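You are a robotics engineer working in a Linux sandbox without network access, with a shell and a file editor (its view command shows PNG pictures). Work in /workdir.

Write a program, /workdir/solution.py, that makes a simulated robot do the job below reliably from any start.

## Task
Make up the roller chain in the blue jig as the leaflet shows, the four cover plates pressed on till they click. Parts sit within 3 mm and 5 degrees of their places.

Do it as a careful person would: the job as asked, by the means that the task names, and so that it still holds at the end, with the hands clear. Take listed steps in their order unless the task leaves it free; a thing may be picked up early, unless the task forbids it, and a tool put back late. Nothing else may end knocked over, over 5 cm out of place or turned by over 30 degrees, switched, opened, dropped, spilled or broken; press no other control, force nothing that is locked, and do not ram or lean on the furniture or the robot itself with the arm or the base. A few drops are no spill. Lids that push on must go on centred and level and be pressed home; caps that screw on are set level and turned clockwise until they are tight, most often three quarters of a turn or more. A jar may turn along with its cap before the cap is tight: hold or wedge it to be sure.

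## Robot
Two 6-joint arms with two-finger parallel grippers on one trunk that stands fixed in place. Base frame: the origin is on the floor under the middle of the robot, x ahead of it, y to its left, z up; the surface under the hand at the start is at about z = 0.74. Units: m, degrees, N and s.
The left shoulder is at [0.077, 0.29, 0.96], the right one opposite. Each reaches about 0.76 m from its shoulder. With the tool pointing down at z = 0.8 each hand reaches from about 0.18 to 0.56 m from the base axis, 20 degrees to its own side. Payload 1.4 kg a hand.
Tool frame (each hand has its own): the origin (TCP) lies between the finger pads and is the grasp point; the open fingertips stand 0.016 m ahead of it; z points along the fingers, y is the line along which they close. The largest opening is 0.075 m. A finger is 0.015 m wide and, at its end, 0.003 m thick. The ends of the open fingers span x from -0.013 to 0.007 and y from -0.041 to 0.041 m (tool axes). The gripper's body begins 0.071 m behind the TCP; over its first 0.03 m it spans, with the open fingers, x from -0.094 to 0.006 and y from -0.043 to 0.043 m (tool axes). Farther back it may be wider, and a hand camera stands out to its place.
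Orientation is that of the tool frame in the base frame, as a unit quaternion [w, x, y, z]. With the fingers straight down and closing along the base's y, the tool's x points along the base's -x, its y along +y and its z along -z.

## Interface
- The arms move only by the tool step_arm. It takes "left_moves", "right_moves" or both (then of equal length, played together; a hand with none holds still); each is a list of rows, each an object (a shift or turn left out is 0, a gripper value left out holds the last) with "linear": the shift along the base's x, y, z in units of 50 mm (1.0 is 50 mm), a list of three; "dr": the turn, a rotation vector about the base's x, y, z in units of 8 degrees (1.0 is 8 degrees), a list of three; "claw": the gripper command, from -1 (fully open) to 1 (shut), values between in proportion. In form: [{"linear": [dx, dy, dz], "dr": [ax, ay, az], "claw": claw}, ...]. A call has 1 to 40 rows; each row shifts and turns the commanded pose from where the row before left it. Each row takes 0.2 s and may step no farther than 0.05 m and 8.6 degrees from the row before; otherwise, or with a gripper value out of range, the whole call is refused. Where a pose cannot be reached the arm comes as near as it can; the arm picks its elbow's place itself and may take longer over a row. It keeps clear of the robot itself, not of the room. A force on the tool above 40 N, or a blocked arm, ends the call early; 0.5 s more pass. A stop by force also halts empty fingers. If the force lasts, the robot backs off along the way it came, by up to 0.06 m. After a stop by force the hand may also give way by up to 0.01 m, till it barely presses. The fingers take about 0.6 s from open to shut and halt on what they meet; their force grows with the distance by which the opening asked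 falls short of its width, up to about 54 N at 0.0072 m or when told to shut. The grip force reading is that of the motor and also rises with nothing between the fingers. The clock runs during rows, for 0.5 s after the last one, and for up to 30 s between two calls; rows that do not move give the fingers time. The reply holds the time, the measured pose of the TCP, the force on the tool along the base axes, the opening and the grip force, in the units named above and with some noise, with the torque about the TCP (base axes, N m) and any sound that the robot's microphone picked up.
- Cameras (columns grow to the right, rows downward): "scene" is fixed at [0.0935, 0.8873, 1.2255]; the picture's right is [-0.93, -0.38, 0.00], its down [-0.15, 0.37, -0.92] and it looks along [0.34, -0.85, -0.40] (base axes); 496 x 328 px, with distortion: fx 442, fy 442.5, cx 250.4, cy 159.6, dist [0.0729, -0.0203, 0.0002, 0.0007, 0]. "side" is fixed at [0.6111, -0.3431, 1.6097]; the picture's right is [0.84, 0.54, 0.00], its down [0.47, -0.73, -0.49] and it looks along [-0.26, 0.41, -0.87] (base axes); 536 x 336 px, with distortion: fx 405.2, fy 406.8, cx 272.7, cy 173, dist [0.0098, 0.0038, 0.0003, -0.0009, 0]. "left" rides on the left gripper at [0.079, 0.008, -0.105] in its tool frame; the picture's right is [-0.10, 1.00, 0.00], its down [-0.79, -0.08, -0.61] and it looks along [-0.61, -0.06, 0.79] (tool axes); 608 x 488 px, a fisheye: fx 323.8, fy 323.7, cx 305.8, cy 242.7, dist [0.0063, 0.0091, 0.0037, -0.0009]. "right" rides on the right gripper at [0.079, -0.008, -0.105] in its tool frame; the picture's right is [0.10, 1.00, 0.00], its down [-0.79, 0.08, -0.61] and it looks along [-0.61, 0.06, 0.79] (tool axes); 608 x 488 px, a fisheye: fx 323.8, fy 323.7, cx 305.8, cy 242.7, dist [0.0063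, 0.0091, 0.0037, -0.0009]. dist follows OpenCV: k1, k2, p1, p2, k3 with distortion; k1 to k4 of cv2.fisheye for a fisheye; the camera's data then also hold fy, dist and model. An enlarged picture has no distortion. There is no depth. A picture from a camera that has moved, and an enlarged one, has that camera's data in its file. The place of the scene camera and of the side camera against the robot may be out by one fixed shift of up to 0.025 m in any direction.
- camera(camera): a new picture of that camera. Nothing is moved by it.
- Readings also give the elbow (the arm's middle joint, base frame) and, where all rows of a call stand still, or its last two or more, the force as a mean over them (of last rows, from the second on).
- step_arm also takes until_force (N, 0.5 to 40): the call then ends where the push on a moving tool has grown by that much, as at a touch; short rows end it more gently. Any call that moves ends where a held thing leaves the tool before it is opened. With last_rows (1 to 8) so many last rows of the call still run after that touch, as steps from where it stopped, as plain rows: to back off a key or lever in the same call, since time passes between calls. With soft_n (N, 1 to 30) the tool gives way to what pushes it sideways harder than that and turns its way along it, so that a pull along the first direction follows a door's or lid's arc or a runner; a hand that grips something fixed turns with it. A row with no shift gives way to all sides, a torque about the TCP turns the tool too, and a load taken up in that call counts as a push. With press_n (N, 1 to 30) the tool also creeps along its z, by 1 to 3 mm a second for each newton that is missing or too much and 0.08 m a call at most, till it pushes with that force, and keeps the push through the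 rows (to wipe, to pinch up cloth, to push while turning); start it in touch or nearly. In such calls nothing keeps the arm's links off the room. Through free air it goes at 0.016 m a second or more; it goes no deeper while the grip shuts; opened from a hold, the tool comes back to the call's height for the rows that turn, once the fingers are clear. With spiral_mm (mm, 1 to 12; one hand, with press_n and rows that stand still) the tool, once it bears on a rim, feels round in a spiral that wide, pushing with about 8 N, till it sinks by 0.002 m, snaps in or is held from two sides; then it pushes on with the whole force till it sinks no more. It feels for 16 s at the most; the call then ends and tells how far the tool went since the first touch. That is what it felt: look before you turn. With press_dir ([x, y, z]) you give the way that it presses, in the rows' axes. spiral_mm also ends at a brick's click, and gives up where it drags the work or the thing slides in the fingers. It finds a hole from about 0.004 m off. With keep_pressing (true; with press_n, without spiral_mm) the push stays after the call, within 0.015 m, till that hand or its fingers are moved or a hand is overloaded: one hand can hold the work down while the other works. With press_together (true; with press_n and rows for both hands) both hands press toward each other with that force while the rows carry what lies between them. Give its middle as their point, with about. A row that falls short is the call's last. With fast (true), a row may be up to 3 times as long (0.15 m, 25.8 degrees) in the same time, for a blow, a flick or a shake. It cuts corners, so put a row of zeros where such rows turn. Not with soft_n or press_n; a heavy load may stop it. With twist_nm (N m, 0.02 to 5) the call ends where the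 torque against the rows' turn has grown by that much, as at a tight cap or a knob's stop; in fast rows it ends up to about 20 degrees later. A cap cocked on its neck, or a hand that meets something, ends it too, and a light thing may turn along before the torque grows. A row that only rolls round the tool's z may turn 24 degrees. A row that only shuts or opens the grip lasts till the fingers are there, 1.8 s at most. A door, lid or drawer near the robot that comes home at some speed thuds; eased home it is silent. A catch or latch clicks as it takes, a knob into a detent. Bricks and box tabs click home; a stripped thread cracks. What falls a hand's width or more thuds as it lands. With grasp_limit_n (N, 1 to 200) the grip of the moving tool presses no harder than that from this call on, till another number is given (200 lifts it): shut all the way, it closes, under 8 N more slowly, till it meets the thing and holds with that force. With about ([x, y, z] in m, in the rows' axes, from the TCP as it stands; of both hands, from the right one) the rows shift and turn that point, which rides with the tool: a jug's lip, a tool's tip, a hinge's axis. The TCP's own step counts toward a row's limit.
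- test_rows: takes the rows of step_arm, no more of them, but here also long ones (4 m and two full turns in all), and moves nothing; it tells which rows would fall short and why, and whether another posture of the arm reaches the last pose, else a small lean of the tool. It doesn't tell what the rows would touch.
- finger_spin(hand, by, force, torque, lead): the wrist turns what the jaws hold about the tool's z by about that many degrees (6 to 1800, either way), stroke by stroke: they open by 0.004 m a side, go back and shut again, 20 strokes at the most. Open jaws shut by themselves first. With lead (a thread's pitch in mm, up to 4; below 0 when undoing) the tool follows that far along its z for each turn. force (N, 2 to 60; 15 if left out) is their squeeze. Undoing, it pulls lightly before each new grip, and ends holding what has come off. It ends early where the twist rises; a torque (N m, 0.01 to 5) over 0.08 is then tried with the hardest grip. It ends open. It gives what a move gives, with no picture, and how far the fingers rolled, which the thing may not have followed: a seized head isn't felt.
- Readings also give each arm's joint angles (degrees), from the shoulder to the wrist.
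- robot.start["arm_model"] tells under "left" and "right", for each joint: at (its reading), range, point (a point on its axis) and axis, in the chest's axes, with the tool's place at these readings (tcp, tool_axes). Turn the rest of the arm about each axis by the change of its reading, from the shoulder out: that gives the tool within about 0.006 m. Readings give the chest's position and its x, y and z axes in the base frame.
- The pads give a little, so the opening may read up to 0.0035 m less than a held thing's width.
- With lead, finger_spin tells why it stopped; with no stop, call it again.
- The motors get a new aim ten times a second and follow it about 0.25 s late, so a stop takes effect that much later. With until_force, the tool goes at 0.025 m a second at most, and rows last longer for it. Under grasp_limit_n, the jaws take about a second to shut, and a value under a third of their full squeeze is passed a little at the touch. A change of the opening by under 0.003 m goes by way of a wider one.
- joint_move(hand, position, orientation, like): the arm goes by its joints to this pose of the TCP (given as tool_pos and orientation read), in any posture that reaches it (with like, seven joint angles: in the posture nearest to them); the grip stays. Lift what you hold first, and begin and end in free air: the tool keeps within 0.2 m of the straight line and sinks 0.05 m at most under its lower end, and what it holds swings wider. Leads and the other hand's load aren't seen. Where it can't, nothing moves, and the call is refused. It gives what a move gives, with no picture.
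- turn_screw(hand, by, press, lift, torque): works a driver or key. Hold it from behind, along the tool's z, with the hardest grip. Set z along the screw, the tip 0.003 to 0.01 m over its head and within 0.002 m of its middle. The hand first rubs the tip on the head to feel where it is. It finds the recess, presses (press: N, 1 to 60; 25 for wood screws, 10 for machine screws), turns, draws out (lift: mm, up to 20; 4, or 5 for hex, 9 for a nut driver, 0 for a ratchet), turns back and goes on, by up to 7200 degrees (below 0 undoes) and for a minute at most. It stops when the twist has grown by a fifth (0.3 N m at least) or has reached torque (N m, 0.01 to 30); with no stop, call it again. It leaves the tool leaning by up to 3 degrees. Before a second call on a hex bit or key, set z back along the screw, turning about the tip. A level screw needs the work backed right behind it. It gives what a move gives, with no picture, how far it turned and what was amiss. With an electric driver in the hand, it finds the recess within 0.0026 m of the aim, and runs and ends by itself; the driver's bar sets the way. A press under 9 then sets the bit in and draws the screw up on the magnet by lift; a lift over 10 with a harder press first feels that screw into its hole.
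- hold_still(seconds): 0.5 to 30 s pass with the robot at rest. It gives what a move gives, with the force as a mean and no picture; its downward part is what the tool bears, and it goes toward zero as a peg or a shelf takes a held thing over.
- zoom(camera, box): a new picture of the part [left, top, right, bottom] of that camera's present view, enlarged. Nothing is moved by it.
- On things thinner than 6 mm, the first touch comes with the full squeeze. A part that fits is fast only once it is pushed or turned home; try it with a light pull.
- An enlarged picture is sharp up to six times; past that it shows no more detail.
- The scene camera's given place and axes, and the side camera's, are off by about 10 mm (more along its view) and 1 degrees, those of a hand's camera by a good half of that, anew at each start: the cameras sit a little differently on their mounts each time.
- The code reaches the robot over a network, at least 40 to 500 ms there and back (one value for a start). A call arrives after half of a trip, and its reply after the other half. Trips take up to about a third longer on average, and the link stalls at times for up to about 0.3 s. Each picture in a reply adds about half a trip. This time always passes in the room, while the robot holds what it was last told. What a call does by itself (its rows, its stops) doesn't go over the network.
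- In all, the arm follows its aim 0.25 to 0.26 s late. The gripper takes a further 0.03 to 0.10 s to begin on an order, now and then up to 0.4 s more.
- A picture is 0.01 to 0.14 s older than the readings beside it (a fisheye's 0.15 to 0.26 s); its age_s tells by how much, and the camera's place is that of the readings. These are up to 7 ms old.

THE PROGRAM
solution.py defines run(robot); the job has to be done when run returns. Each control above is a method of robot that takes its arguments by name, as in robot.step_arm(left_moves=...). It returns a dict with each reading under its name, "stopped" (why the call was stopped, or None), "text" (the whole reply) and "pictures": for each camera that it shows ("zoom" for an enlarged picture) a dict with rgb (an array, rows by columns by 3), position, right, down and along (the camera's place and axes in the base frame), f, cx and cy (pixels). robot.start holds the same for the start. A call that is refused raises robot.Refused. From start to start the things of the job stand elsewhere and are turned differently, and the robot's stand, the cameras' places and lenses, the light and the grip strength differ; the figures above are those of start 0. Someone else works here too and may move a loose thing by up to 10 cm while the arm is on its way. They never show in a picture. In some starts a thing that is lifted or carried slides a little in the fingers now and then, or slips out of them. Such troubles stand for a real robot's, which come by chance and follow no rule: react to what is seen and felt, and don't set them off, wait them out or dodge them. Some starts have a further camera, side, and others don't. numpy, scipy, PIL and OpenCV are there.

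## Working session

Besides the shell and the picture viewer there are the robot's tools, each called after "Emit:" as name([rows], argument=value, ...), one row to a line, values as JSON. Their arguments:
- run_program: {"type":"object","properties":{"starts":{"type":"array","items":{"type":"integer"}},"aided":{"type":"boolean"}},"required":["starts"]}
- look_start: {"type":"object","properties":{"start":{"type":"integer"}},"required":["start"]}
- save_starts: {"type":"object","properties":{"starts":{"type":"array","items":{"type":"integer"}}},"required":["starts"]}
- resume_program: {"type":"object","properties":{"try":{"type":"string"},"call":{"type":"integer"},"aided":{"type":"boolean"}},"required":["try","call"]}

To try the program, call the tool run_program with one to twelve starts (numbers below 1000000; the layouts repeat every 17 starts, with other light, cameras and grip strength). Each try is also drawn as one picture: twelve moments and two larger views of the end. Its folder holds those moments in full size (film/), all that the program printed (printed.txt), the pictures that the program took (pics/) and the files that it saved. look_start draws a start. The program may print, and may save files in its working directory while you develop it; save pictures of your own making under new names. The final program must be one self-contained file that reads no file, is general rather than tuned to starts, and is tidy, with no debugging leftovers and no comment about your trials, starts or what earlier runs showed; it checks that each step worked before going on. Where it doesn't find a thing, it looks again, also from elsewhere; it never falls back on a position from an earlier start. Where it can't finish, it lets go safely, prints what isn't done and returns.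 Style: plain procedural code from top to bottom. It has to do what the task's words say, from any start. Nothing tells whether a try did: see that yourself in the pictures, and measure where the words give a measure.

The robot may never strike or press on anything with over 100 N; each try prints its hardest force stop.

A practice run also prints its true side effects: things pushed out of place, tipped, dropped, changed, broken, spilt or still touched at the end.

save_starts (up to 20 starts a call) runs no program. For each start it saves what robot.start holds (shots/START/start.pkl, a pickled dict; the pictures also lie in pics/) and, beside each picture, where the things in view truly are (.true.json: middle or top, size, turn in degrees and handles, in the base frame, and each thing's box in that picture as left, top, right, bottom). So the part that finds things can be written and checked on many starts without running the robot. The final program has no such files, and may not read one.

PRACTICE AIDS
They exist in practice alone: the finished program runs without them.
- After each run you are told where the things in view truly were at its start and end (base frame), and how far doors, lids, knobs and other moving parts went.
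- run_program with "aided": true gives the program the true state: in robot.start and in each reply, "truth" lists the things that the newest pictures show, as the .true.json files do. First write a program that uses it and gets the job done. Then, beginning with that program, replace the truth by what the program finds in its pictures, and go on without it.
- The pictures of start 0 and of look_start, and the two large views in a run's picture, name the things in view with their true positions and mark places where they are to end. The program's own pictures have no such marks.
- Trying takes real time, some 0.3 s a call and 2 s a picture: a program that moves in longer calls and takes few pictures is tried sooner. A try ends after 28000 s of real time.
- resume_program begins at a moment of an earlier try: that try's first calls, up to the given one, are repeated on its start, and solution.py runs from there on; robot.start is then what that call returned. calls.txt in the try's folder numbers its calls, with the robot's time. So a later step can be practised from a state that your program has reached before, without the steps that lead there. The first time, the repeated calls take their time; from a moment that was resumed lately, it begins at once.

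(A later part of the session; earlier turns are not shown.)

View /workdir/dev/m_scene.jpg

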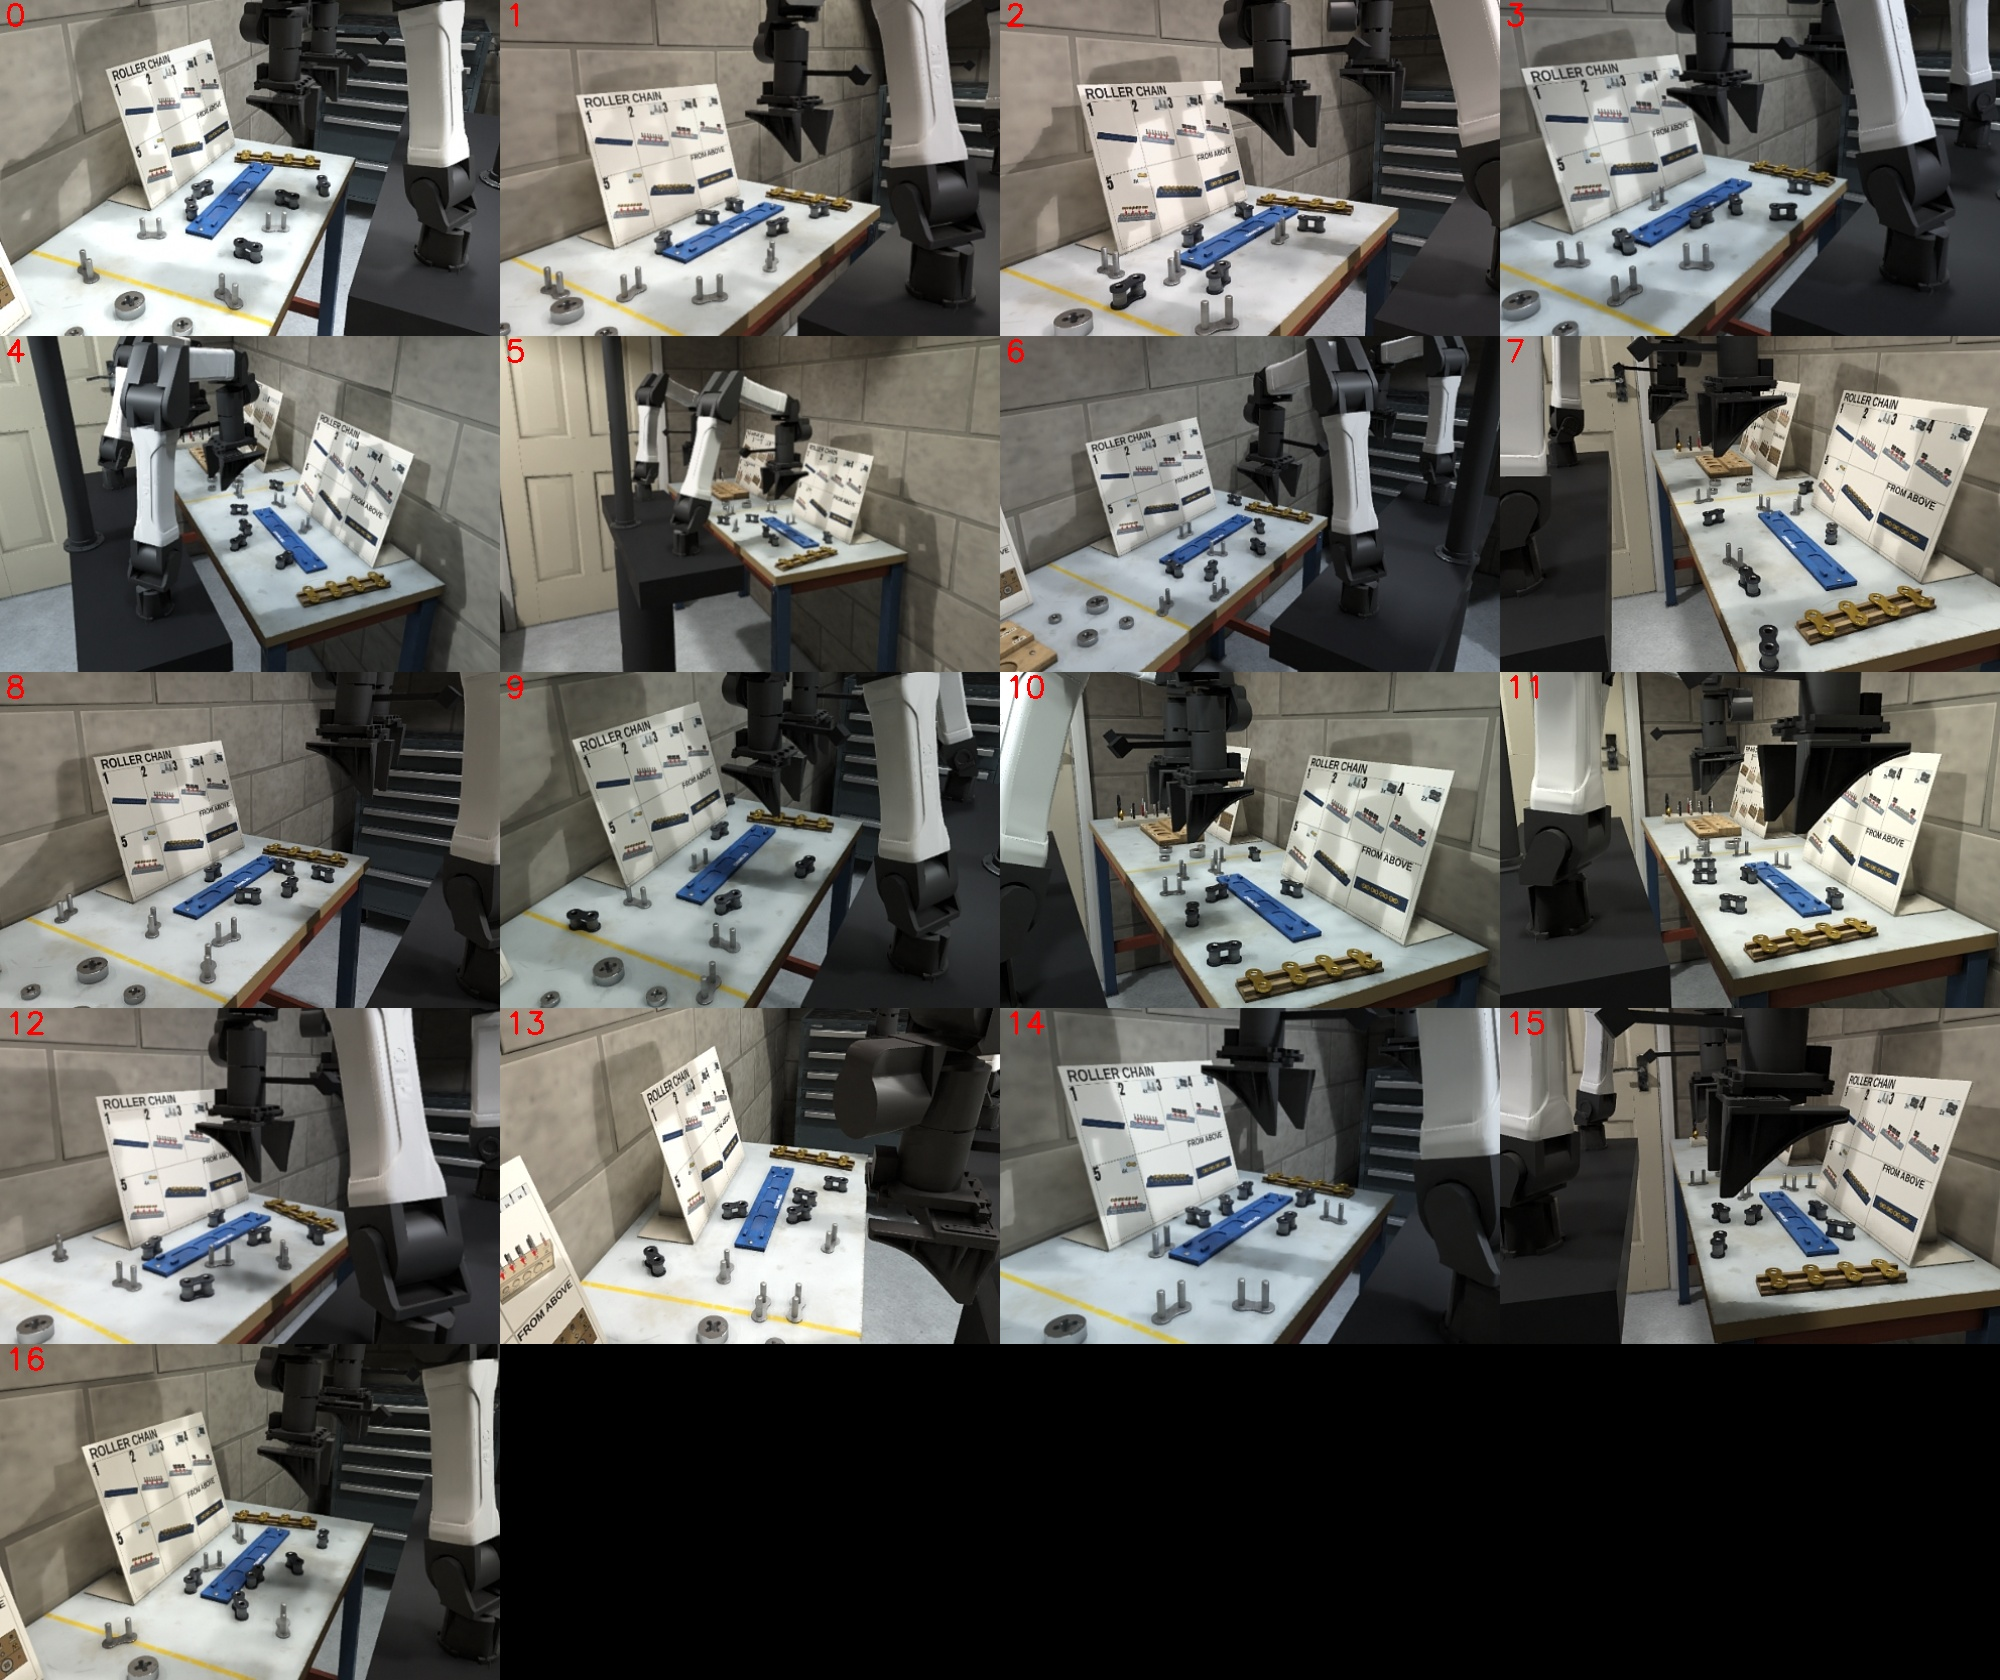

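View /workdir/dev/m_left.jpg

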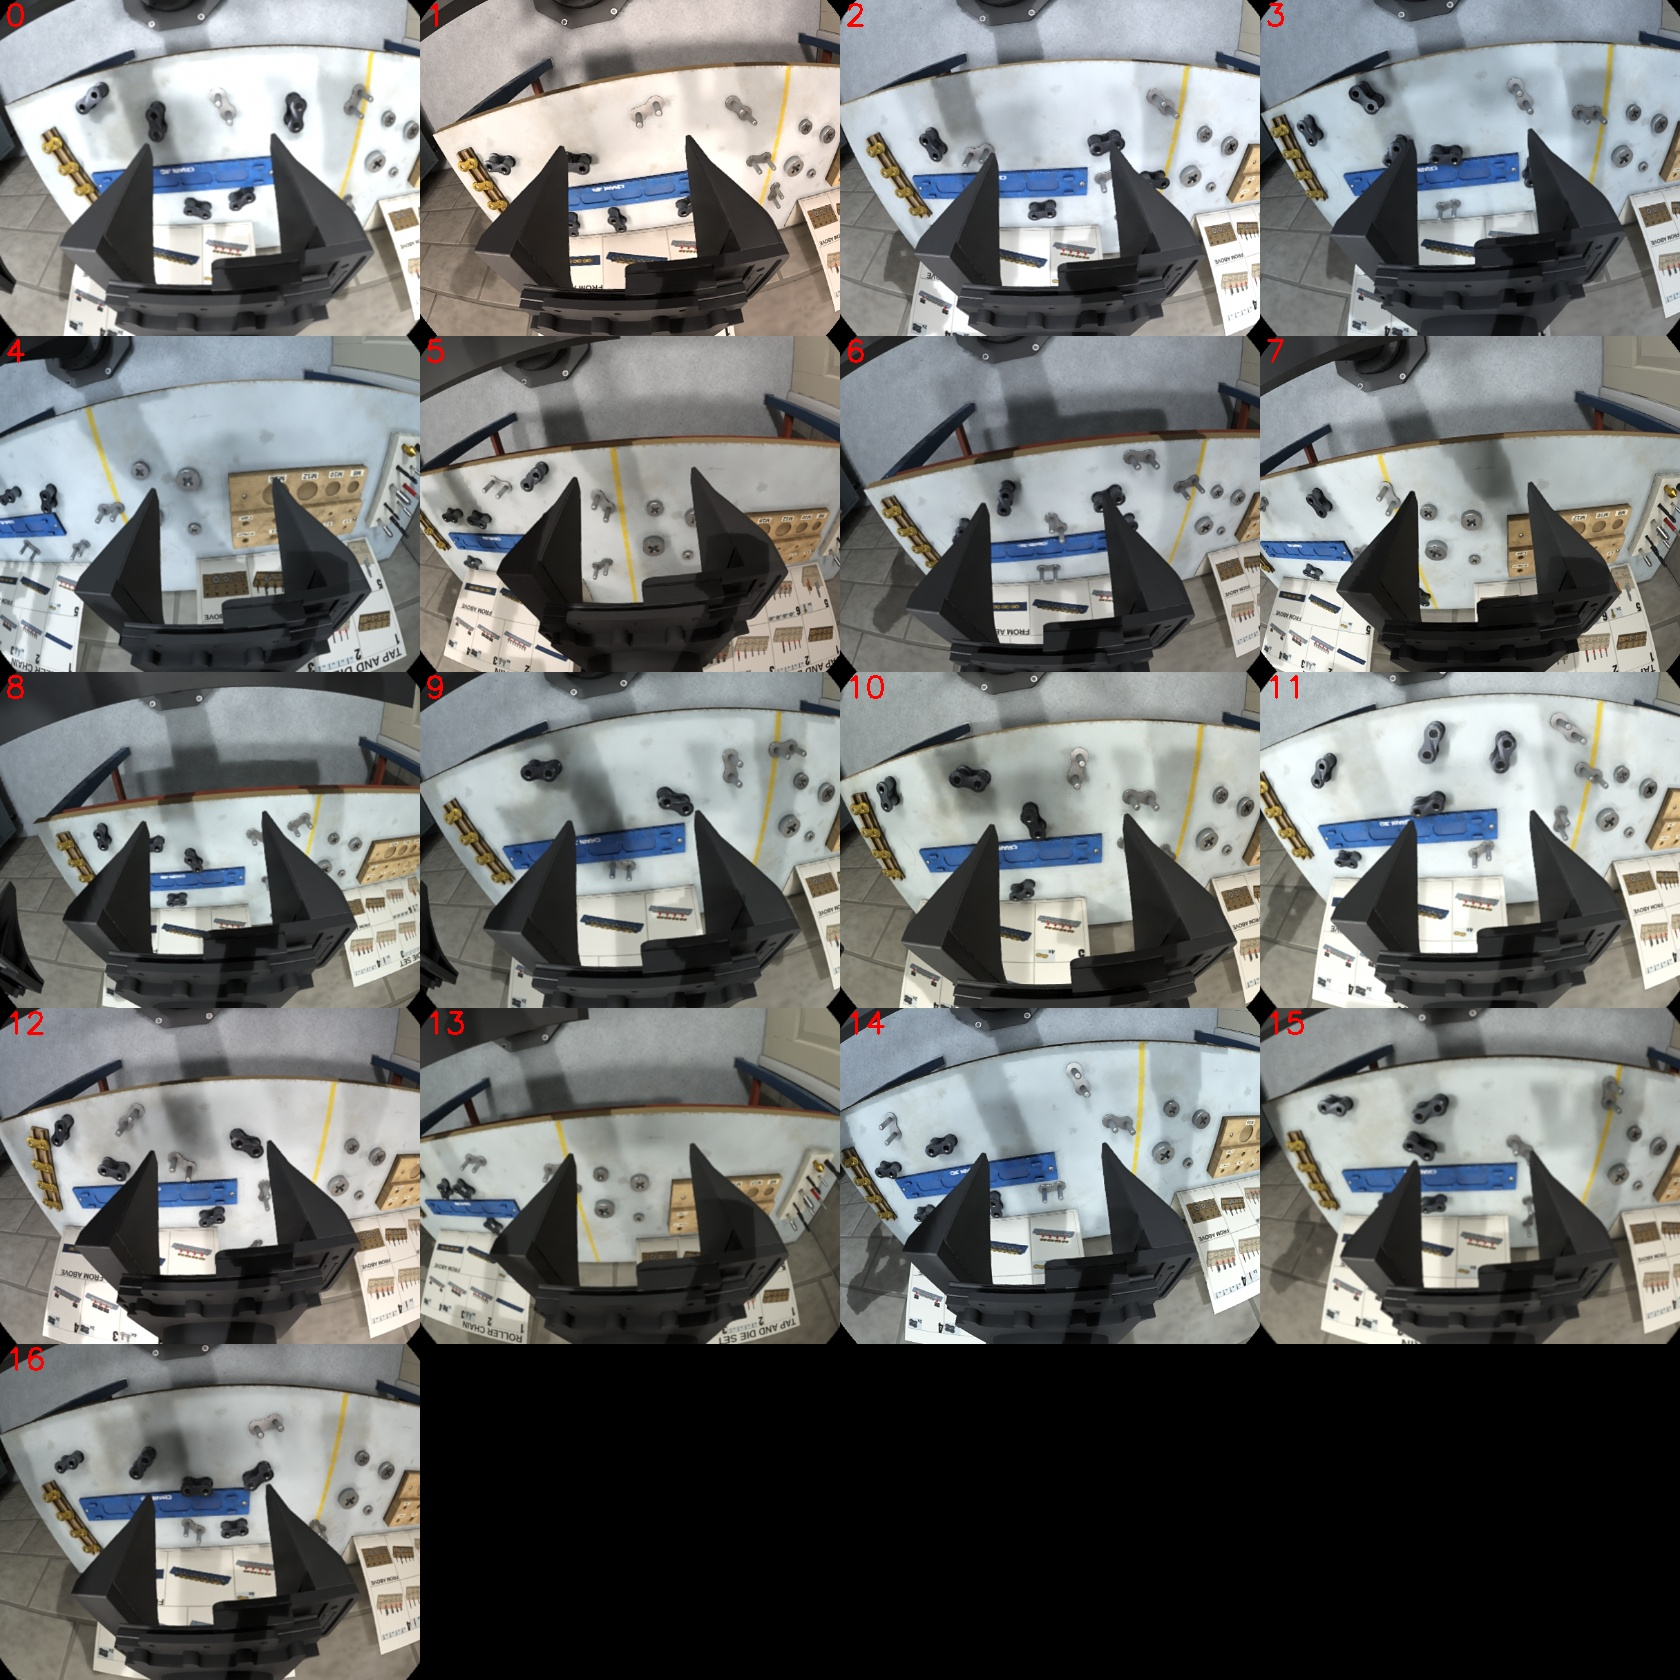

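```bash
cd /workdir; cat > solution.py <<'E'
import numpy as np
def run(robot):
    print(robot.start.get('truth'))
    for box in ([70,70,260,255],[70,75,165,165],[150,75,245,165],[85,160,180,250],[165,140,260,230],[165,195,305,275]):
        r=robot.zoom(camera='scene',box=box)
        p=r['pictures']['zoom']; print({k:(v.shape if k=='rgb' else v) for k,v in p.items()}, r['time'] if 'time' in r else None, list(r))
    for box in ([100,220,380,330],[250,230,370,310],[440,110,540,190]):
        r=robot.zoom(camera='left',box=box)
        p=r['pictures']['zoom']; print({k:(v.shape if k=='rgb' else v) for k,v in p.items()})
    r=robot.step_arm(right_moves=[{'linear':[0.5,0,0]}]*2)
    print(r['text'],list(r),list(r['pictures']))
    r=robot.camera(camera='right')
    print(r['text'],list(r),list(r['pictures']))
    r=robot.test_rows(right_moves=[{'linear':[0.5,0,0]}]*30)
    print(r)
    r=robot.hold_still(seconds=0.5)
    print(r)
E
```

```text
(no output)
```

Emit:
run_program(starts=[2], aided=true)

```text
start 2: the program ran to its end; ended at 4 s after 13 calls; force stops 0; side effects: none; picture: runs/003_start2/film.png
truly, at the start (base frame, m): pin link middle [0.461, 0.048, 0.76], turned 100.0 degrees; pin link middle [0.384, 0.357, 0.76], turned 55.0 degrees; pin link middle [0.628, 0.318, 0.76], turned 173.0 degrees; pin link middle [0.526, 0.279, 0.76], turned -65.0 degrees; roller link middle [0.534, 0.367, 0.754], turned -90.0 degrees; roller link middle [0.596, 0.149, 0.754], turned -81.0 degrees; roller link middle [0.431, -0.029, 0.754], turned 17.0 degrees; roller link middle [0.449, 0.265, 0.754], turned 104.0 degrees; roller link middle [0.597, -0.031, 0.754], turned 159.0 degrees; cover plate middle [0.427, -0.179, 0.757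], turned -77.0 degrees; cover plate middle [0.484, -0.168, 0.757], turned -82.0 degrees; cover plate middle [0.541, -0.157, 0.757], turned -78.0 degrees; cover plate middle [0.598, -0.147, 0.757], turned -76.0 degrees; cover plate rest middle [0.512, -0.163, 0.747], turned 11.0 degrees; small thread die middle [0.44, 0.46, 0.745], turned -102.0 degrees; largest thread die middle [0.535, 0.455, 0.749], turned -80.0 degrees
truly, at the end (base frame, m): pin link middle [0.461, 0.048, 0.76], turned 100.0 degrees; pin link middle [0.384, 0.357, 0.76], turned 55.0 degrees; pin link middle [0.628, 0.318, 0.76], turned 173.0 degrees; pin link middle [0.526, 0.279, 0.76], turned -65.0 degrees; roller link middle [0.534, 0.367, 0.754], turned -90.0 degrees; roller link middle [0.596, 0.149, 0.754], turned -81.0 degrees; roller link middle [0.431, -0.029, 0.754], turned 17.0 degrees; roller link middle [0.449, 0.265, 0.754], turned 104.0 degrees; roller link middle [0.597, -0.031, 0.754], turned 159.0 degrees; cover plate middle [0.427, -0.179, 0.757], turned -77.0 degrees; cover plate middle [0.484, -0.168, 0.757], turned -82.0 degrees; cover plate middle [0.541, -0.157, 0.757], turned -78.0 degrees; cover plate middle [0.598, -0.147, 0.757], turned -76.0 degrees; cover plate rest middle [0.512, -0.163, 0.747], turned 11.0 degrees; small thread die middle [0.44, 0.46, 0.745], turned -102.0 degrees; largest thread die middle [0.535, 0.455, 0.749], turned -80.0 degrees
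 0.0, 72.6, 83.0, 89.8, 26.3], 'right_elbow': [0.1728, -0.2453, 1.2026], 'chest position': [0.0001, -0.0, 0.96], 'chest axes': [[1.0, 0.0, 0.0], [0.0, 1.0, 0.0], [0.0, 0.0, 1.0]], 'truth': [{'name': 'pin link', 'centre': [0.461, 0.048, 0.76], 'size': [0.058, 0.026, 0.039], 'yaw': 100.0, 'tilt': 0, 'foot_top_z': [0.74, 0.779]}, {'name': 'pin link', 'centre': [0.384, 0.357, 0.76], 'size': [0.058, 0.026, 0.039], 'yaw': 55.0, 'tilt': 0, 'foot_top_z': [0.74, 0.779]}, {'name': 'pin link', 'centre': [0.628, 0.318, 0.76], 'size': [0.058, 0.026, 0.039], 'yaw': 173.0, 'tilt': 0, 'foot_top_z': [0.74, 0.779]}, {'name': 'pin link', 'centre': [0.526, 0.279, 0.76], 'size': [0.058, 0.026, 0.039], 'yaw': -65.0, 'tilt': 0, 'foot_top_z': [0.74, 0.779]}, {'name': 'roller link', 'centre': [0.534, 0.367, 0.754], 'size': [0.058, 0.026, 0.029], 'yaw': -90.0, 'tilt': 0, 'foot_top_z': [0.74, 0.769]}, {'name': 'roller link', 'centre': [0.596, 0.149, 0.754], 'size': [0.058, 0.026, 0.029], 'yaw': -81.0, 'tilt': 0, 'foot_top_z': [0.74, 0.769]}, {'name': 'roller link', 'centre': [0.431, -0.029, 0.754], 'size': [0.058, 0.026, 0.029], 'yaw': 17.0, 'tilt': 0, 'foot_top_z': [0.74, 0.769]}, {'name': 'roller link', 'centre': [0.449, 0.265, 0.754], 'size': [0.058, 0.026, 0.029], 'yaw': 104.0, 'tilt': 0, 'foot_top_z': [0.74, 0.769]}, {'name': 'roller link', 'centre': [0.597, -0.031, 0.754], 'size': [0.058, 0.026, 0.029], 'yaw': 159.0, 'tilt': 0, 'foot_top_z': [0.74, 0.769]}, {'name': 'cover plate', 'centre': [0.427, -0.179, 0.757], 'size': [0.058, 0.026, 0.004], 'yaw': -77.0, 'tilt': 0, 'foot_top_z': [0.755, 0.758]}, {'name': 'cover plate', 'centre': [0.484, -0.168, 0.757], 'size': [0.058, 0.026, 0.004], 'yaw': -82.0, 'tilt': 0, 'foot_top_z': [0.755, 0.758]}, {'name': 'cover plate', 'centre': [0.541, -0.157,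 0.757], 'size': [0.058, 0.026, 0.004], 'yaw': -78.0, 'tilt': 0, 'foot_top_z': [0.755, 0.758]}, {'name': 'cover plate', 'centre': [0.598, -0.147, 0.757], 'size': [0.058, 0.026, 0.004], 'yaw': -76.0, 'tilt': 0, 'foot_top_z': [0.755, 0.758]}, {'name': 'cover plate rest', 'centre': [0.512, -0.163, 0.747], 'size': [0.23, 0.044, 0.015], 'yaw': 11.0, 'tilt': 0, 'foot_top_z': [0.74, 0.755]}, {'name': 'small thread die', 'centre': [0.44, 0.46, 0.745], 'size': [0.03, 0.03, 0.011], 'yaw': -102.0, 'tilt': 0, 'foot_top_z': [0.74, 0.751]}, {'name': 'largest thread die', 'centre': [0.535, 0.455, 0.749], 'size': [0.045, 0.045, 0.018], 'yaw': -80.0, 'tilt': 0, 'foot_top_z': [0.74, 0.758]}], 'pictures': {}}
```

```bash
cd /workdir; ls -R runs/003_start2; cut -c1-900 runs/003_start2/printed.txt | tail -n +2; cat runs/003_start2/calls.txt
```

```text
runs/003_start2:
calls.txt
film
film.png
pics
printed.txt
solution.py

runs/003_start2/film:
00_0s.png
01_0s.png
02_0s.png
03_0s.png
04_0s.png
05_0s.png
06_4s.png
07_4s.png
08_4s.png
09_4s.png
10_4s.png
11_4s.png

runs/003_start2/pics:
000_left.json
000_left.png
000_right.json
000_right.png
000_scene.json
000_scene.png
000_side.json
000_side.png
001_zoom.json
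001_zoom.png
002_zoom.json
002_zoom.png
003_zoom.json
003_zoom.png
004_zoom.json
004_zoom.png
005_zoom.json
005_zoom.png
006_zoom.json
006_zoom.png
007_zoom.json
007_zoom.png
008_zoom.json
008_zoom.png
009_zoom.json
009_zoom.png
011_right.json
011_right.png
{'position': array([0.0615, 0.7776, 1.0367]), 'right': array([-0.8484, -0.5294,  0.    ]), 'down': array([-0.1102,  0.1766, -0.9781]), 'along': array([ 0.5178, -0.8298, -0.2082]), 'f': 778.2, 'cx': 396.6, 'cy': 157.0, 'age_s': 0.03, 'rgb': (324, 496, 3)} None ['stopped', 'text', '1.76 times; it has an f, cx and cy of its own', 'truth', 'pictures']
{'position': array([0.0615, 0.7776, 1.0367]), 'right': array([-0.8484, -0.5294,  0.    ]), 'down': array([-0.1102,  0.1766, -0.9781]), 'along': array([ 0.5178, -0.8298, -0.2082]), 'f': 1602.0, 'cx': 725.5, 'cy': 304.6, 'age_s': 0.019, 'rgb': (324, 496, 3)} None ['stopped', 'text', '3.62 times; it has an f, cx and cy of its own', 'truth', 'pictures']
{'position': array([0.0615, 0.7776, 1.0367]), 'right': array([-0.8484, -0.5294,  0.    ]), 'down': array([-0.1102,  0.1766, -0.9781]), 'along': array([ 0.5178, -0.8298, -0.2082]), 'f': 1597.6, 'cx': 438.5, 'cy': 304.7, 'age_s': 0.039, 'rgb': (324, 496, 3)} None ['stopped', 'text', '3.61 times; it has an f, cx and cy of its own', 'truth', 'pictures']
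{'position': array([0.0615, 0.7776, 1.0367]), 'right': array([-0.8484, -0.5294,  0.    ]), 'down': array([-0.1102,  0.1766, -0.9781]), 'along': array([ 0.5178, -0.8298, -0.2082]), 'f': 1602.0, 'cx': 672.1, 'cy': -1.6, 'age_s': 0.029, 'rgb': (324, 496, 3)} None ['stopped', 'text', '3.62 times; it has an f, cx and cy of its own', 'truth', 'pictures']
{'position': array([0.0615, 0.7776, 1.0367]), 'right': array([-0.8484, -0.5294,  0.    ]), 'down': array([-0.1102,  0.1766, -0.9781]), 'along': array([ 0.5178, -0.8298, -0.2082]), 'f': 1596.2, 'cx': 384.5, 'cy': 70.7, 'age_s': 0.029, 'rgb': (324, 496, 3)} None ['stopped', 'text', '3.61 times; it has an f, cx and cy of its own', 'truth', 'pictures']
{'position': array([0.0615, 0.7776, 1.0367]), 'right': array([-0.8484, -0.5294,  0.    ]), 'down': array([-0.1102,  0.1766, -0.9781]), 'along': array([ 0.5178, -0.8298, -0.2082]), 'f': 1570.6, 'cx': 302.4, 'cy': -104.3, 'age_s': 0.018, 'rgb': (324, 496, 3)} None ['stopped', 'text', '3.55 times; it has an f, cx and cy of its own', 'truth', 'pictures']
{'position': array([0.2707, 0.1902, 1.064 ]), 'right': array([ 0.096 ,  0.9953, -0.0061]), 'down': array([ 0.7876, -0.0722,  0.6119]), 'along': array([ 0.6086, -0.0635, -0.7909]), 'f': 611.9, 'cx': 461.6, 'cy': 230.5, 'age_s': 0.245, 'rgb': (608, 608, 3)}
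{'position': array([0.2707, 0.1902, 1.064 ]), 'right': array([ 0.096 ,  0.9953, -0.0061]), 'down': array([ 0.7876, -0.0722,  0.6119]), 'along': array([ 0.6086, -0.0635, -0.7909]), 'f': 1599.2, 'cx': 282.0, 'cy': 164.9, 'age_s': 0.244, 'rgb': (608, 608, 3)}
{'position': array([0.2707, 0.1902, 1.064 ]), 'right': array([ 0.096 ,  0.9953, -0.0061]), 'down': array([ 0.7876, -0.0722,  0.6119]), 'along': array([ 0.6086, -0.0635, -0.7909]), 'f': 1226.0, 'cx': -543.5, 'cy': 736.8, 'age_s': 0.234, 'rgb': (608, 608, 3)}
time: 2.8
left_tool_pos: [0.3501, 0.1832, 0.9582]
left_orientation: [0.0, 0.0, 1.0, -0.004]
left_contact_force: [-0.5, -0.4, 0.7]
left_wrist_torque: [0.0, -0.02, 0.0]
left_gripper_width: 0.0747
left_grasp_force: 0.1
left_joint angles: [19.1, 18.0, 0.0, 88.6, 73.2, 89.6, 19.1]
left_elbow: [0.158, 0.2652, 1.2094]
right_tool_pos: [0.3556, -0.1321, 0.9912]
right_orientation: [0.001, 0.0, 1.0, 0.003]
right_contact_force: [-7.6, -1.7, -4.0]
right_wrist_torque: [0.02, -0.08, -0.03]
right_gripper_width: 0.0751
right_grasp_force: 0.1
right_joint angles: [26.2, 24.0, 0.0, 72.8, 83.0, 89.8, 26.2]
right_elbow: [0.1728, -0.2453, 1.2026]
right joints allow a turn about the tool's z of: [90.0, -150.0]
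chest position: [0.0001, -0.0, 0.96]
chest axes: [[1.0, 0.0, 0.0], [0.0, 1.0, 0.0], [0.0, 0.0, 1.0]] ['stopped', 'text', 'time', 'left_tool_pos', 'left_orientation', 'left_contact_force', 'left_wrist_torque', 'left_gripper_width', 'left_grasp_force', 'left_joint angles', 'left_elbow', 'right_tool_pos', 'right_orientation', 'right_contact_force', 'right_wrist_torque', 'right_gripper_width', 'right_grasp_force', 'right_joint angles', 'right_elbow', "right joints allow a turn about the tool's z of", 'chest position', 'chest axes', 'truth', 'pictures'] []
taken ['stopped', 'text', 'taken', 'truth', 'pictures'] ['right']
{'stopped': None, 'text': 'right hand would fall short: row 2, 3, 4, 5, 6, 7, 8, 9, 10, 11, 12, 13, 14, 15, 16, 17, 18, 19, 20, 21, 22, 23, 24, 25, 26, 27, 28, 29, 30 (row 2: joint 4 at its end (1 is at the shoulder); short by 0.012 m and 0.0 degrees; no clear posture reaches the last pose from here)', 'right hand would fall short': 'row 2, 3, 4, 5, 6, 7, 8, 9, 10, 11, 12, 13, 14, 15, 16, 17, 18, 19, 20, 21, 22, 23, 24, 25, 26, 27, 28, 29, 30 (row 2: joint 4 at its end (1 is at the shoulder); short by 0.012 m and 0.0 degrees; no clear posture reaches the last pose from here)', 'truth': [{'name': 'pin link', 'centre': [0.461, 0.048, 0.76], 'size': [0.058, 0.026, 0.039], 'yaw': 100.0, 'tilt': 0, 'foot_top_z': [0.74, 0.779]}, {'name': 'pin link', 'centre': [0.384, 0.357, 0.76], 'size': [0.058, 0.026, 0.039], 'yaw': 55.0, 'tilt': 0, 'foot_top_z': [0.74, 0.779]}, {'name': 'pin link', 'centre'
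{'stopped': None, 'text': 'time: 4.2\nleft_tool_pos: [0.3501, 0.1832, 0.9582]\nleft_orientation: [0.0, 0.0, 1.0, -0.004]\nleft_contact_force: [0.0, 0.3, 0.0]\nleft_mean force: [-0.1, 0.21, -0.21]\nleft_wrist_torque: [-0.04, -0.02, 0.02]\nleft_gripper_width: 0.0747\nleft_grasp_force: 0.0\nleft_joint angles: [19.1, 18.0, 0.0, 88.6, 73.2, 89.6, 19.1]\nleft_elbow: [0.158, 0.2652, 1.2094]\nright_tool_pos: [0.356, -0.1316, 0.992]\nright_orientation: [0.003, 0.0, 1.0, 0.003]\nright_contact_force: [-3.2, -1.1, -1.0]\nright_mean force: [-2.54, -0.83, -1.02]\nright_wrist_torque: [0.05, -0.01, 0.0]\nright_gripper_width: 0.0751\nright_grasp_force: 0.1\nright_joint angles: [26.3, 24.0, 0.0, 72.6, 83.0, 89.8, 26.3]\nright_elbow: [0.1728, -0.2453, 1.2026]\nchest position: [0.0001, -0.0, 0.96]\nchest axes: [[1.0, 0.0, 0.0], [0.0, 1.0, 0.0], [0.0, 0.0, 1.0]]', 'time': 4.2, 'left_tool_pos': [0.3501, 0.183
1 0.1 s zoom
2 0.3 s zoom
3 0.5 s zoom
4 0.7 s zoom
5 0.9 s zoom
6 1.1 s zoom
7 1.3 s zoom
8 1.5 s zoom
9 1.7 s zoom
10 2.8 s step_arm
11 2.9 s camera
12 3.1 s test_rows
13 4.2 s hold_still
```

```bash
cd /workdir; python3 -c "
import cv2,numpy as np
p='runs/003_start2/pics/'
ims=[cv2.resize(cv2.imread(p+f'00{i}_zoom.png'),None,fx=1.8,fy=1.8,interpolation=cv2.INTER_CUBIC) for i in range(1,7)]
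cv2.imwrite('dev/a.jpg',np.vstack([np.hstack(ims[i:i+2]) for i in (0,2,4)]))
ims=[cv2.imread(p+f'00{i}_zoom.png') for i in range(7,10)]
cv2.imwrite('dev/b.jpg',np.hstack(ims))
"
```

```text
(no output)
```

View /workdir/dev/a.jpg

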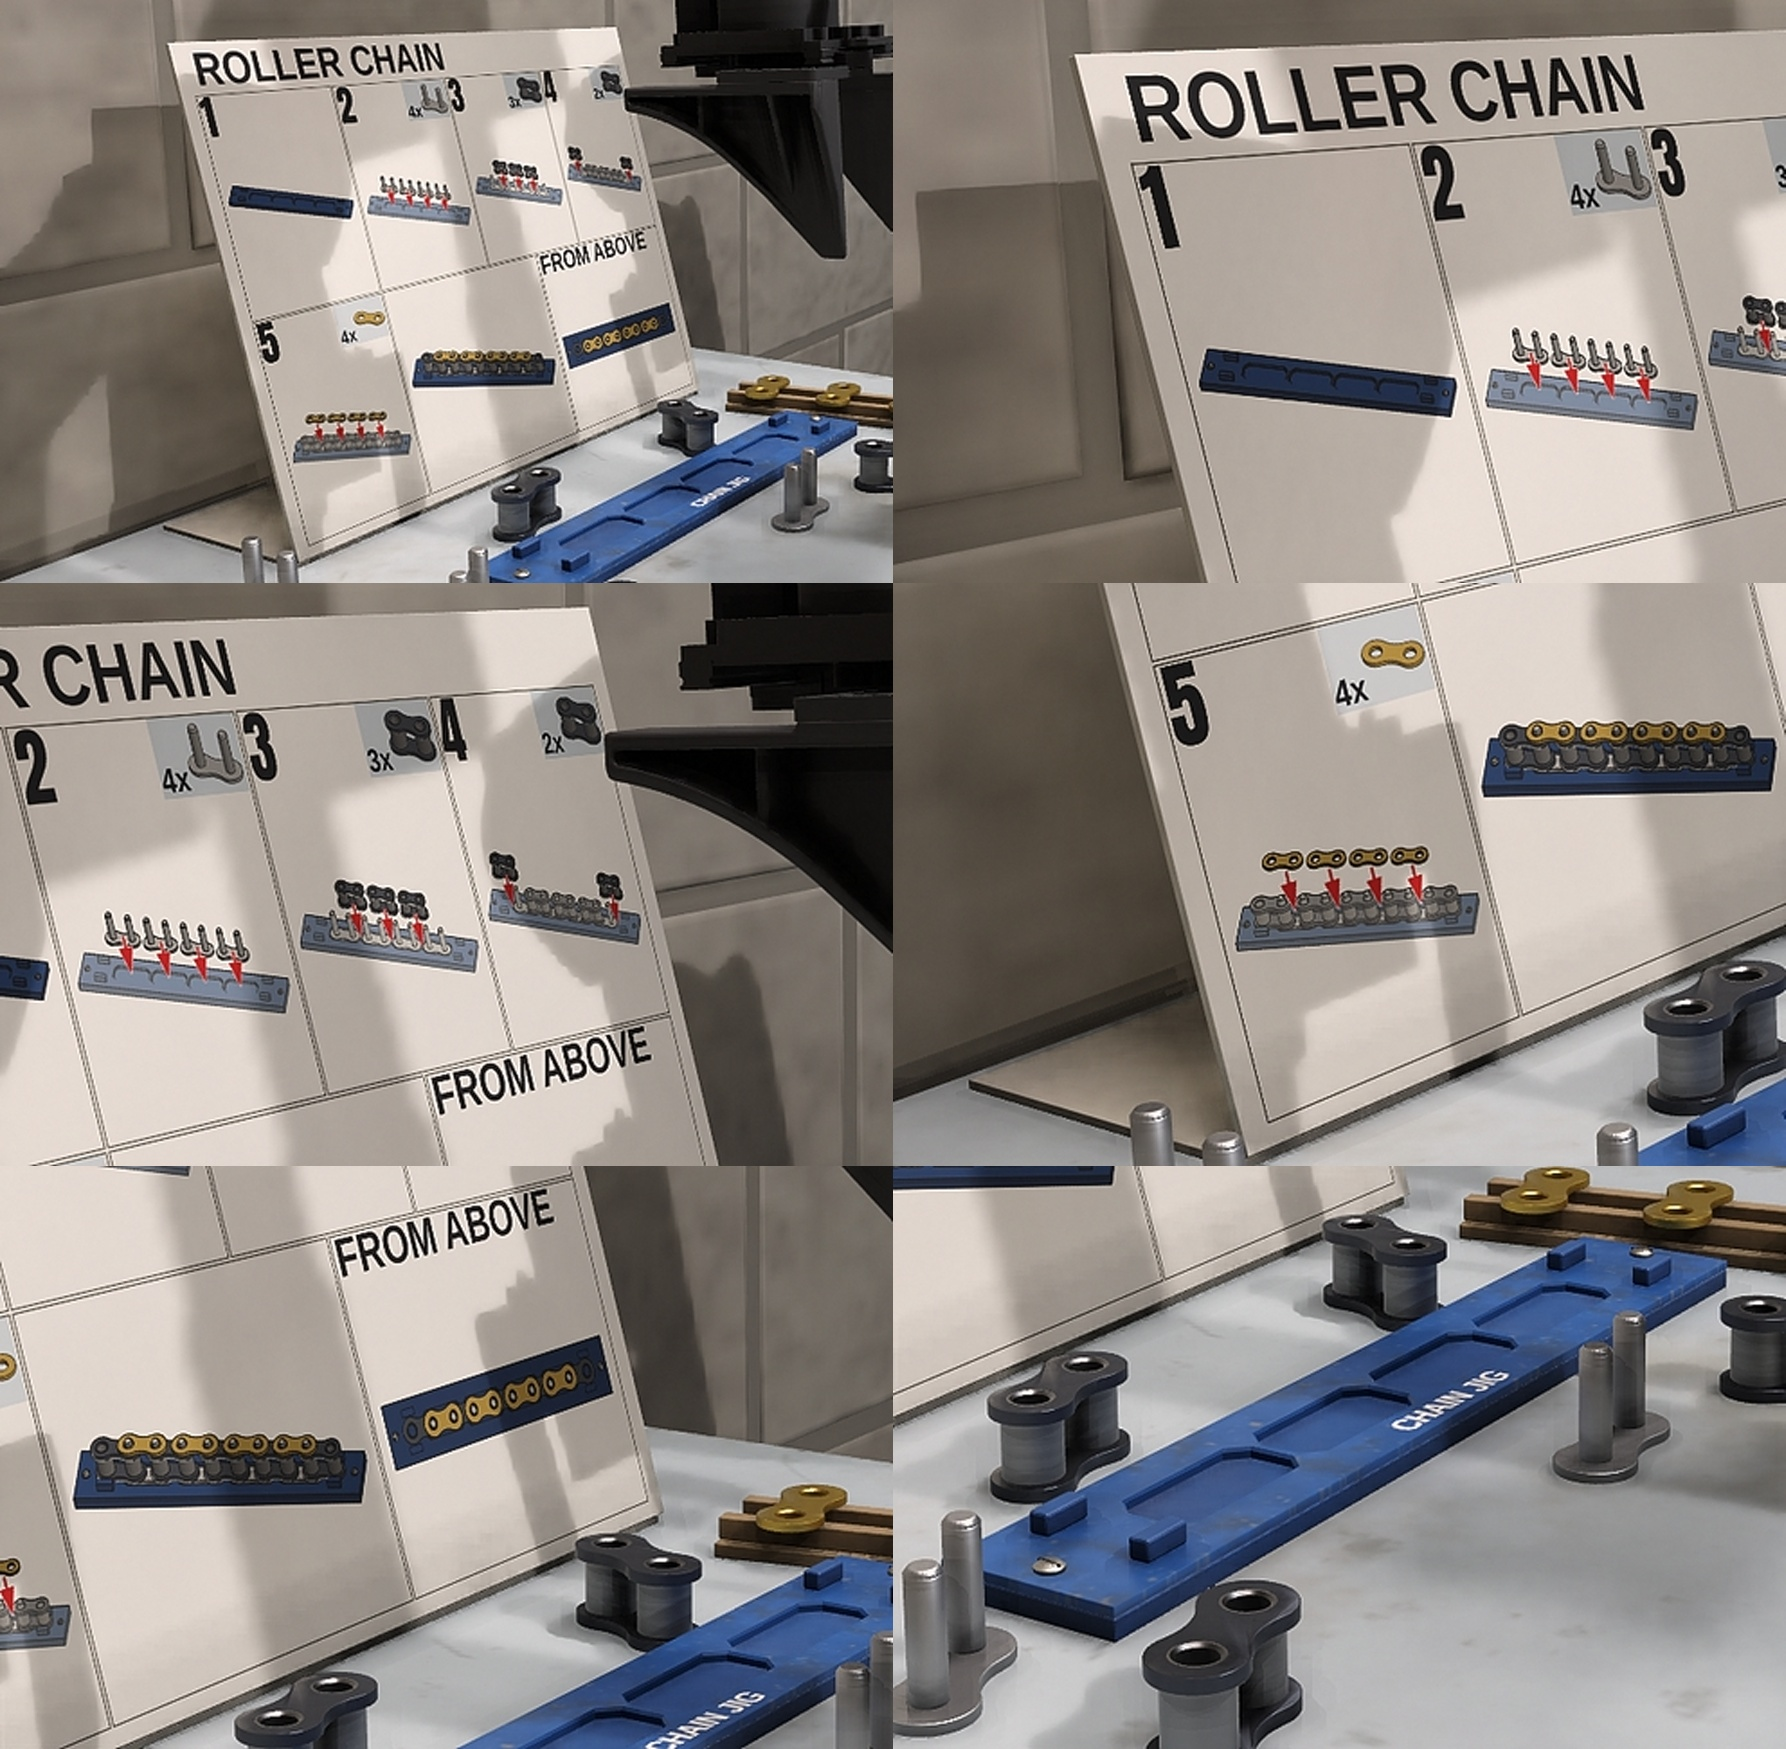

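View /workdir/dev/b.jpg

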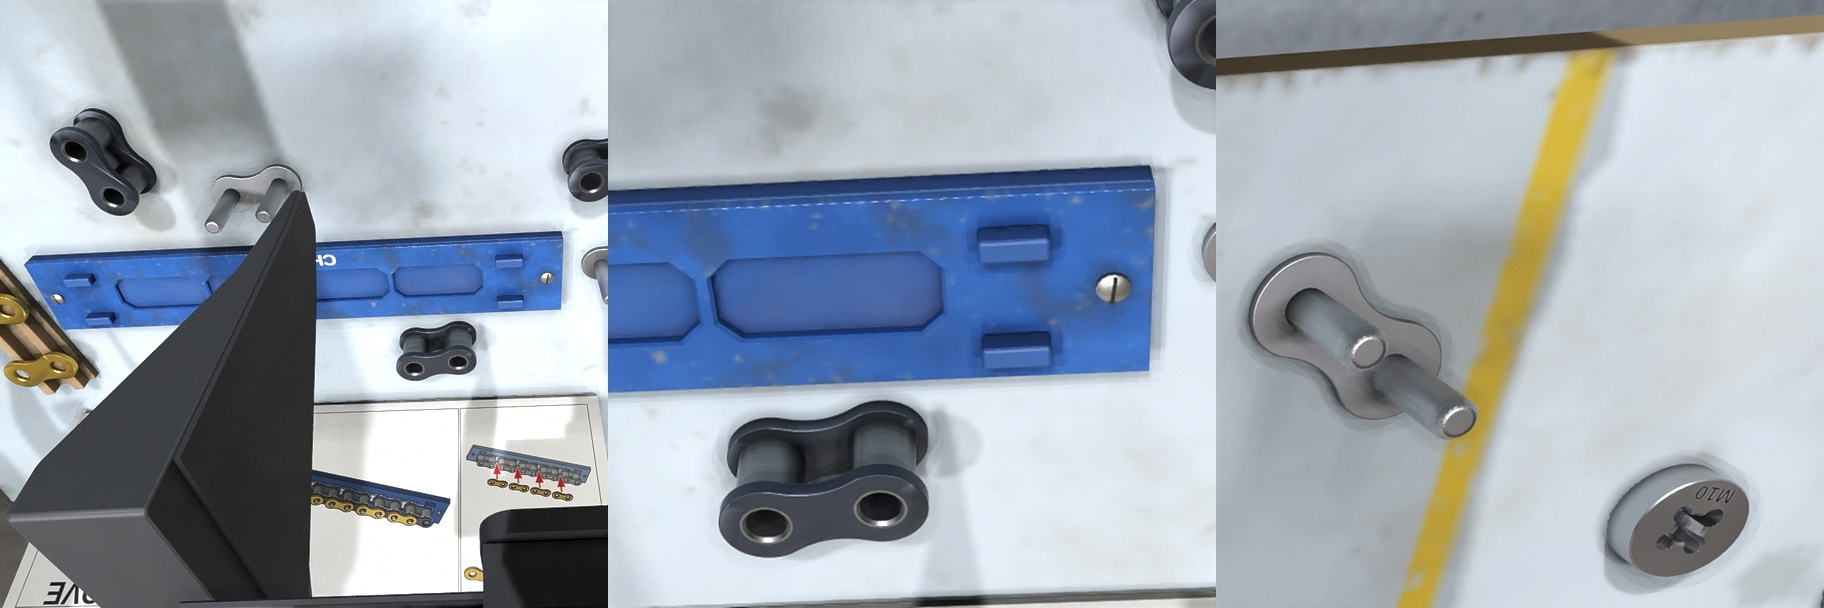

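```bash
cd /workdir; cat > dev/jigpos.py <<'E'
import pickle, numpy as np, cv2, json
def proj(p,P):
    R=np.array([p['right'],p['down'],p['along']]); c=(P-p['position'])@R.T
    x,y=c[...,0]/c[...,2],c[...,1]/c[...,2]
    k=p['dist']; r2=x*x+y*y; d=1+k[0]*r2+k[1]*r2*r2
    return np.stack([p['f']*x*d+p['cx'],p['fy']*y*d+p['cy']],-1)
ims=[]
for i in range(17):
    s=pickle.load(open(f'shots/{i}/start.pkl','rb'))
    out=[]
    for cam in ('side','scene'):
        p=s['pictures'][cam]
        T=json.load(open(f'shots/{i}/pics/000_{cam}.true.json'))['things']
        d=np.median([np.array([(t['box'][0]+t['box'][2])/2,(t['box'][1]+t['box'][3])/2])-proj(p,np.array(t['centre'])) for t in T if 'link' in t['name'] or t['name']=='cover plate'],0)
        X,Y=np.meshgrid(np.arange(.25,.9,.002),np.arange(.55,-.5,-.002),indexing='ij')
        uv=(proj(p,np.stack([X,Y,X*0+.748],-1))+d).astype(np.float32)
        im=cv2.remap(p['rgb'],uv[...,0],uv[...,1],1)
        f=im.astype(float); m=((f[...,2]>1.5*f[...,0]+10)).astype(np.uint8)
        m=cv2.morphologyEx(m,cv2.MORPH_CLOSE,np.ones((3,15)))
        n,l,st,_=cv2.connectedComponentsWithStats(m); k=1+st[1:,4].argmax()
        (cx,cy),(w,h),a=cv2.minAreaRect(np.stack([X[l==k],Y[l==k]],-1).astype(np.float32)*1000)
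        if w<h: w,h,a=h,w,a+90
        out.append(np.round([cx,cy,w,h,a%180]))
        if cam=='side': ims.append(im[::-1,:,::-1])
    print(i,*out)
ims+= [ims[0]*0]*3
cv2.imwrite('dev/a.jpg',np.vstack([np.hstack(ims[i:i+4]) for i in range(0,20,4)]))
E
python3 dev/jigpos.py; python3 - <<'E'
import pickle,numpy as np
for i in (0,3,4,7):
    s=pickle.load(open(f'/workdir/shots/{i}/start.pkl','rb'))
    print(i,s['arm_model']['left']['point'][:2],s['arm_model']['right']['point'][:2],s['chest position'],{c:(p['rgb'].shape,p['f'],p['cx'],p['cy'],p['model']) for c,p in s['pictures'].items()})
    from scipy.spatial.transform import Rotation as Ro
    for h in ('left','right'):
        q=s[h+'_orientation']; R=Ro.from_quat(q[1:]+q[:1]).as_matrix(); p=s['pictures'][h]
        print(np.round(R.T@(p['position']-s[h+'_tool_pos']),4),np.round(R.T@p['along'],3),np.round(R.T@p['right'],3))
E
```

```text
0 [484.  74. 328.  60.  90.] [491.  57. 371.  73.  91.]
0 [[0.06, 0.3, -0.0409], [0.0774, 0.2901, 0.0]] [[0.06, -0.3, -0.0409], [0.0773, -0.29, 0.0]] [-0.0002, -0.0001, 0.96] {'scene': ((328, 496, 3), 442.0, 250.4, 159.6, 'radial'), 'right': ((488, 608, 3), 323.8, 305.8, 242.7, 'fisheye'), 'left': ((488, 608, 3), 323.8, 305.8, 242.7, 'fisheye'), 'side': ((336, 536, 3), 405.2, 272.7, 173.0, 'radial')}
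[ 0.0794  0.0092 -0.1061] [-0.608 -0.061  0.792] [-0.097  0.995  0.002]
[ 0.0795 -0.0076 -0.1048] [-0.609  0.058  0.791] [0.097 0.995 0.002]
3 [[0.06, 0.3, -0.0409], [0.0788, 0.2931, 0.0]] [[0.06, -0.3, -0.0409], [0.0747, -0.2865, 0.0]] [-0.0, -0.0, 0.96] {'scene': ((328, 496, 3), 442.0, 250.4, 159.6, 'radial'), 'right': ((488, 608, 3), 323.8, 305.8, 242.7, 'fisheye'), 'left': ((488, 608, 3), 323.8, 305.8, 242.7, 'fisheye'), 'side': ((336, 536, 3), 349.7, 272.7, 173.0, 'radial')}
[ 0.0802  0.0073 -0.106 ] [-0.61  -0.059  0.79 ] [-0.098  0.995 -0.001]
[ 0.079  -0.008  -0.1045] [-0.609  0.06   0.791] [ 0.098  0.995 -0.   ]
4 [[0.06, 0.3, -0.0409], [0.076, 0.312, 0.0]] [[0.06, -0.3, -0.0409], [0.0752, -0.287, 0.0]] [-0.0, 0.0, 0.9599] {'scene': ((328, 496, 3), 442.0, 250.4, 159.6, 'radial'), 'right': ((488, 608, 3), 323.8, 305.8, 242.7, 'fisheye'), 'left': ((488, 608, 3), 323.8, 305.8, 242.7, 'fisheye'), 'side': ((336, 536, 3), 451.3, 272.7, 173.0, 'radial')}
[ 0.0782  0.0079 -0.1055] [-0.61 -0.06  0.79] [-0.099  0.995 -0.   ]
[ 0.0791 -0.0071 -0.1046] [-0.61   0.059  0.791] [0.096 0.995 0.   ]
7 [[0.06, 0.3, -0.0409], [0.0786, 0.3072, 0.0]] [[0.06, -0.3, -0.0409], [0.0795, -0.2955, 0.0]] [-0.0, -0.0002, 0.9599] {'scene': ((328, 496, 3), 396.7, 250.4, 159.6, 'radial'), 'right': ((488, 608, 3), 323.8, 305.8, 242.7, 'fisheye'), 'left': ((488, 608, 3), 323.8, 305.8, 242.7, 'fisheye'), 'side': ((336, 536, 3), 322.7, 272.7, 173.0, 'radial')}
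[ 0.0798  0.009  -0.1061] [-0.609 -0.06   0.791] [-0.1    0.995 -0.001]
[ 0.0794 -0.0076 -0.1047] [-0.609  0.059  0.791] [0.097 0.995 0.001]Traceback (most recent call last):
  File "/workdir/dev/jigpos.py", line 14, in <module>
    d=np.median([np.array([(t['box'][0]+t['box'][2])/2,(t['box'][1]+t['box'][3])/2])-proj(p,np.array(t['centre'])) for t in T if 'link' in t['name'] or t['name']=='cover plate'],0)
                            ~^^^^^^^
KeyError: 'box'
```

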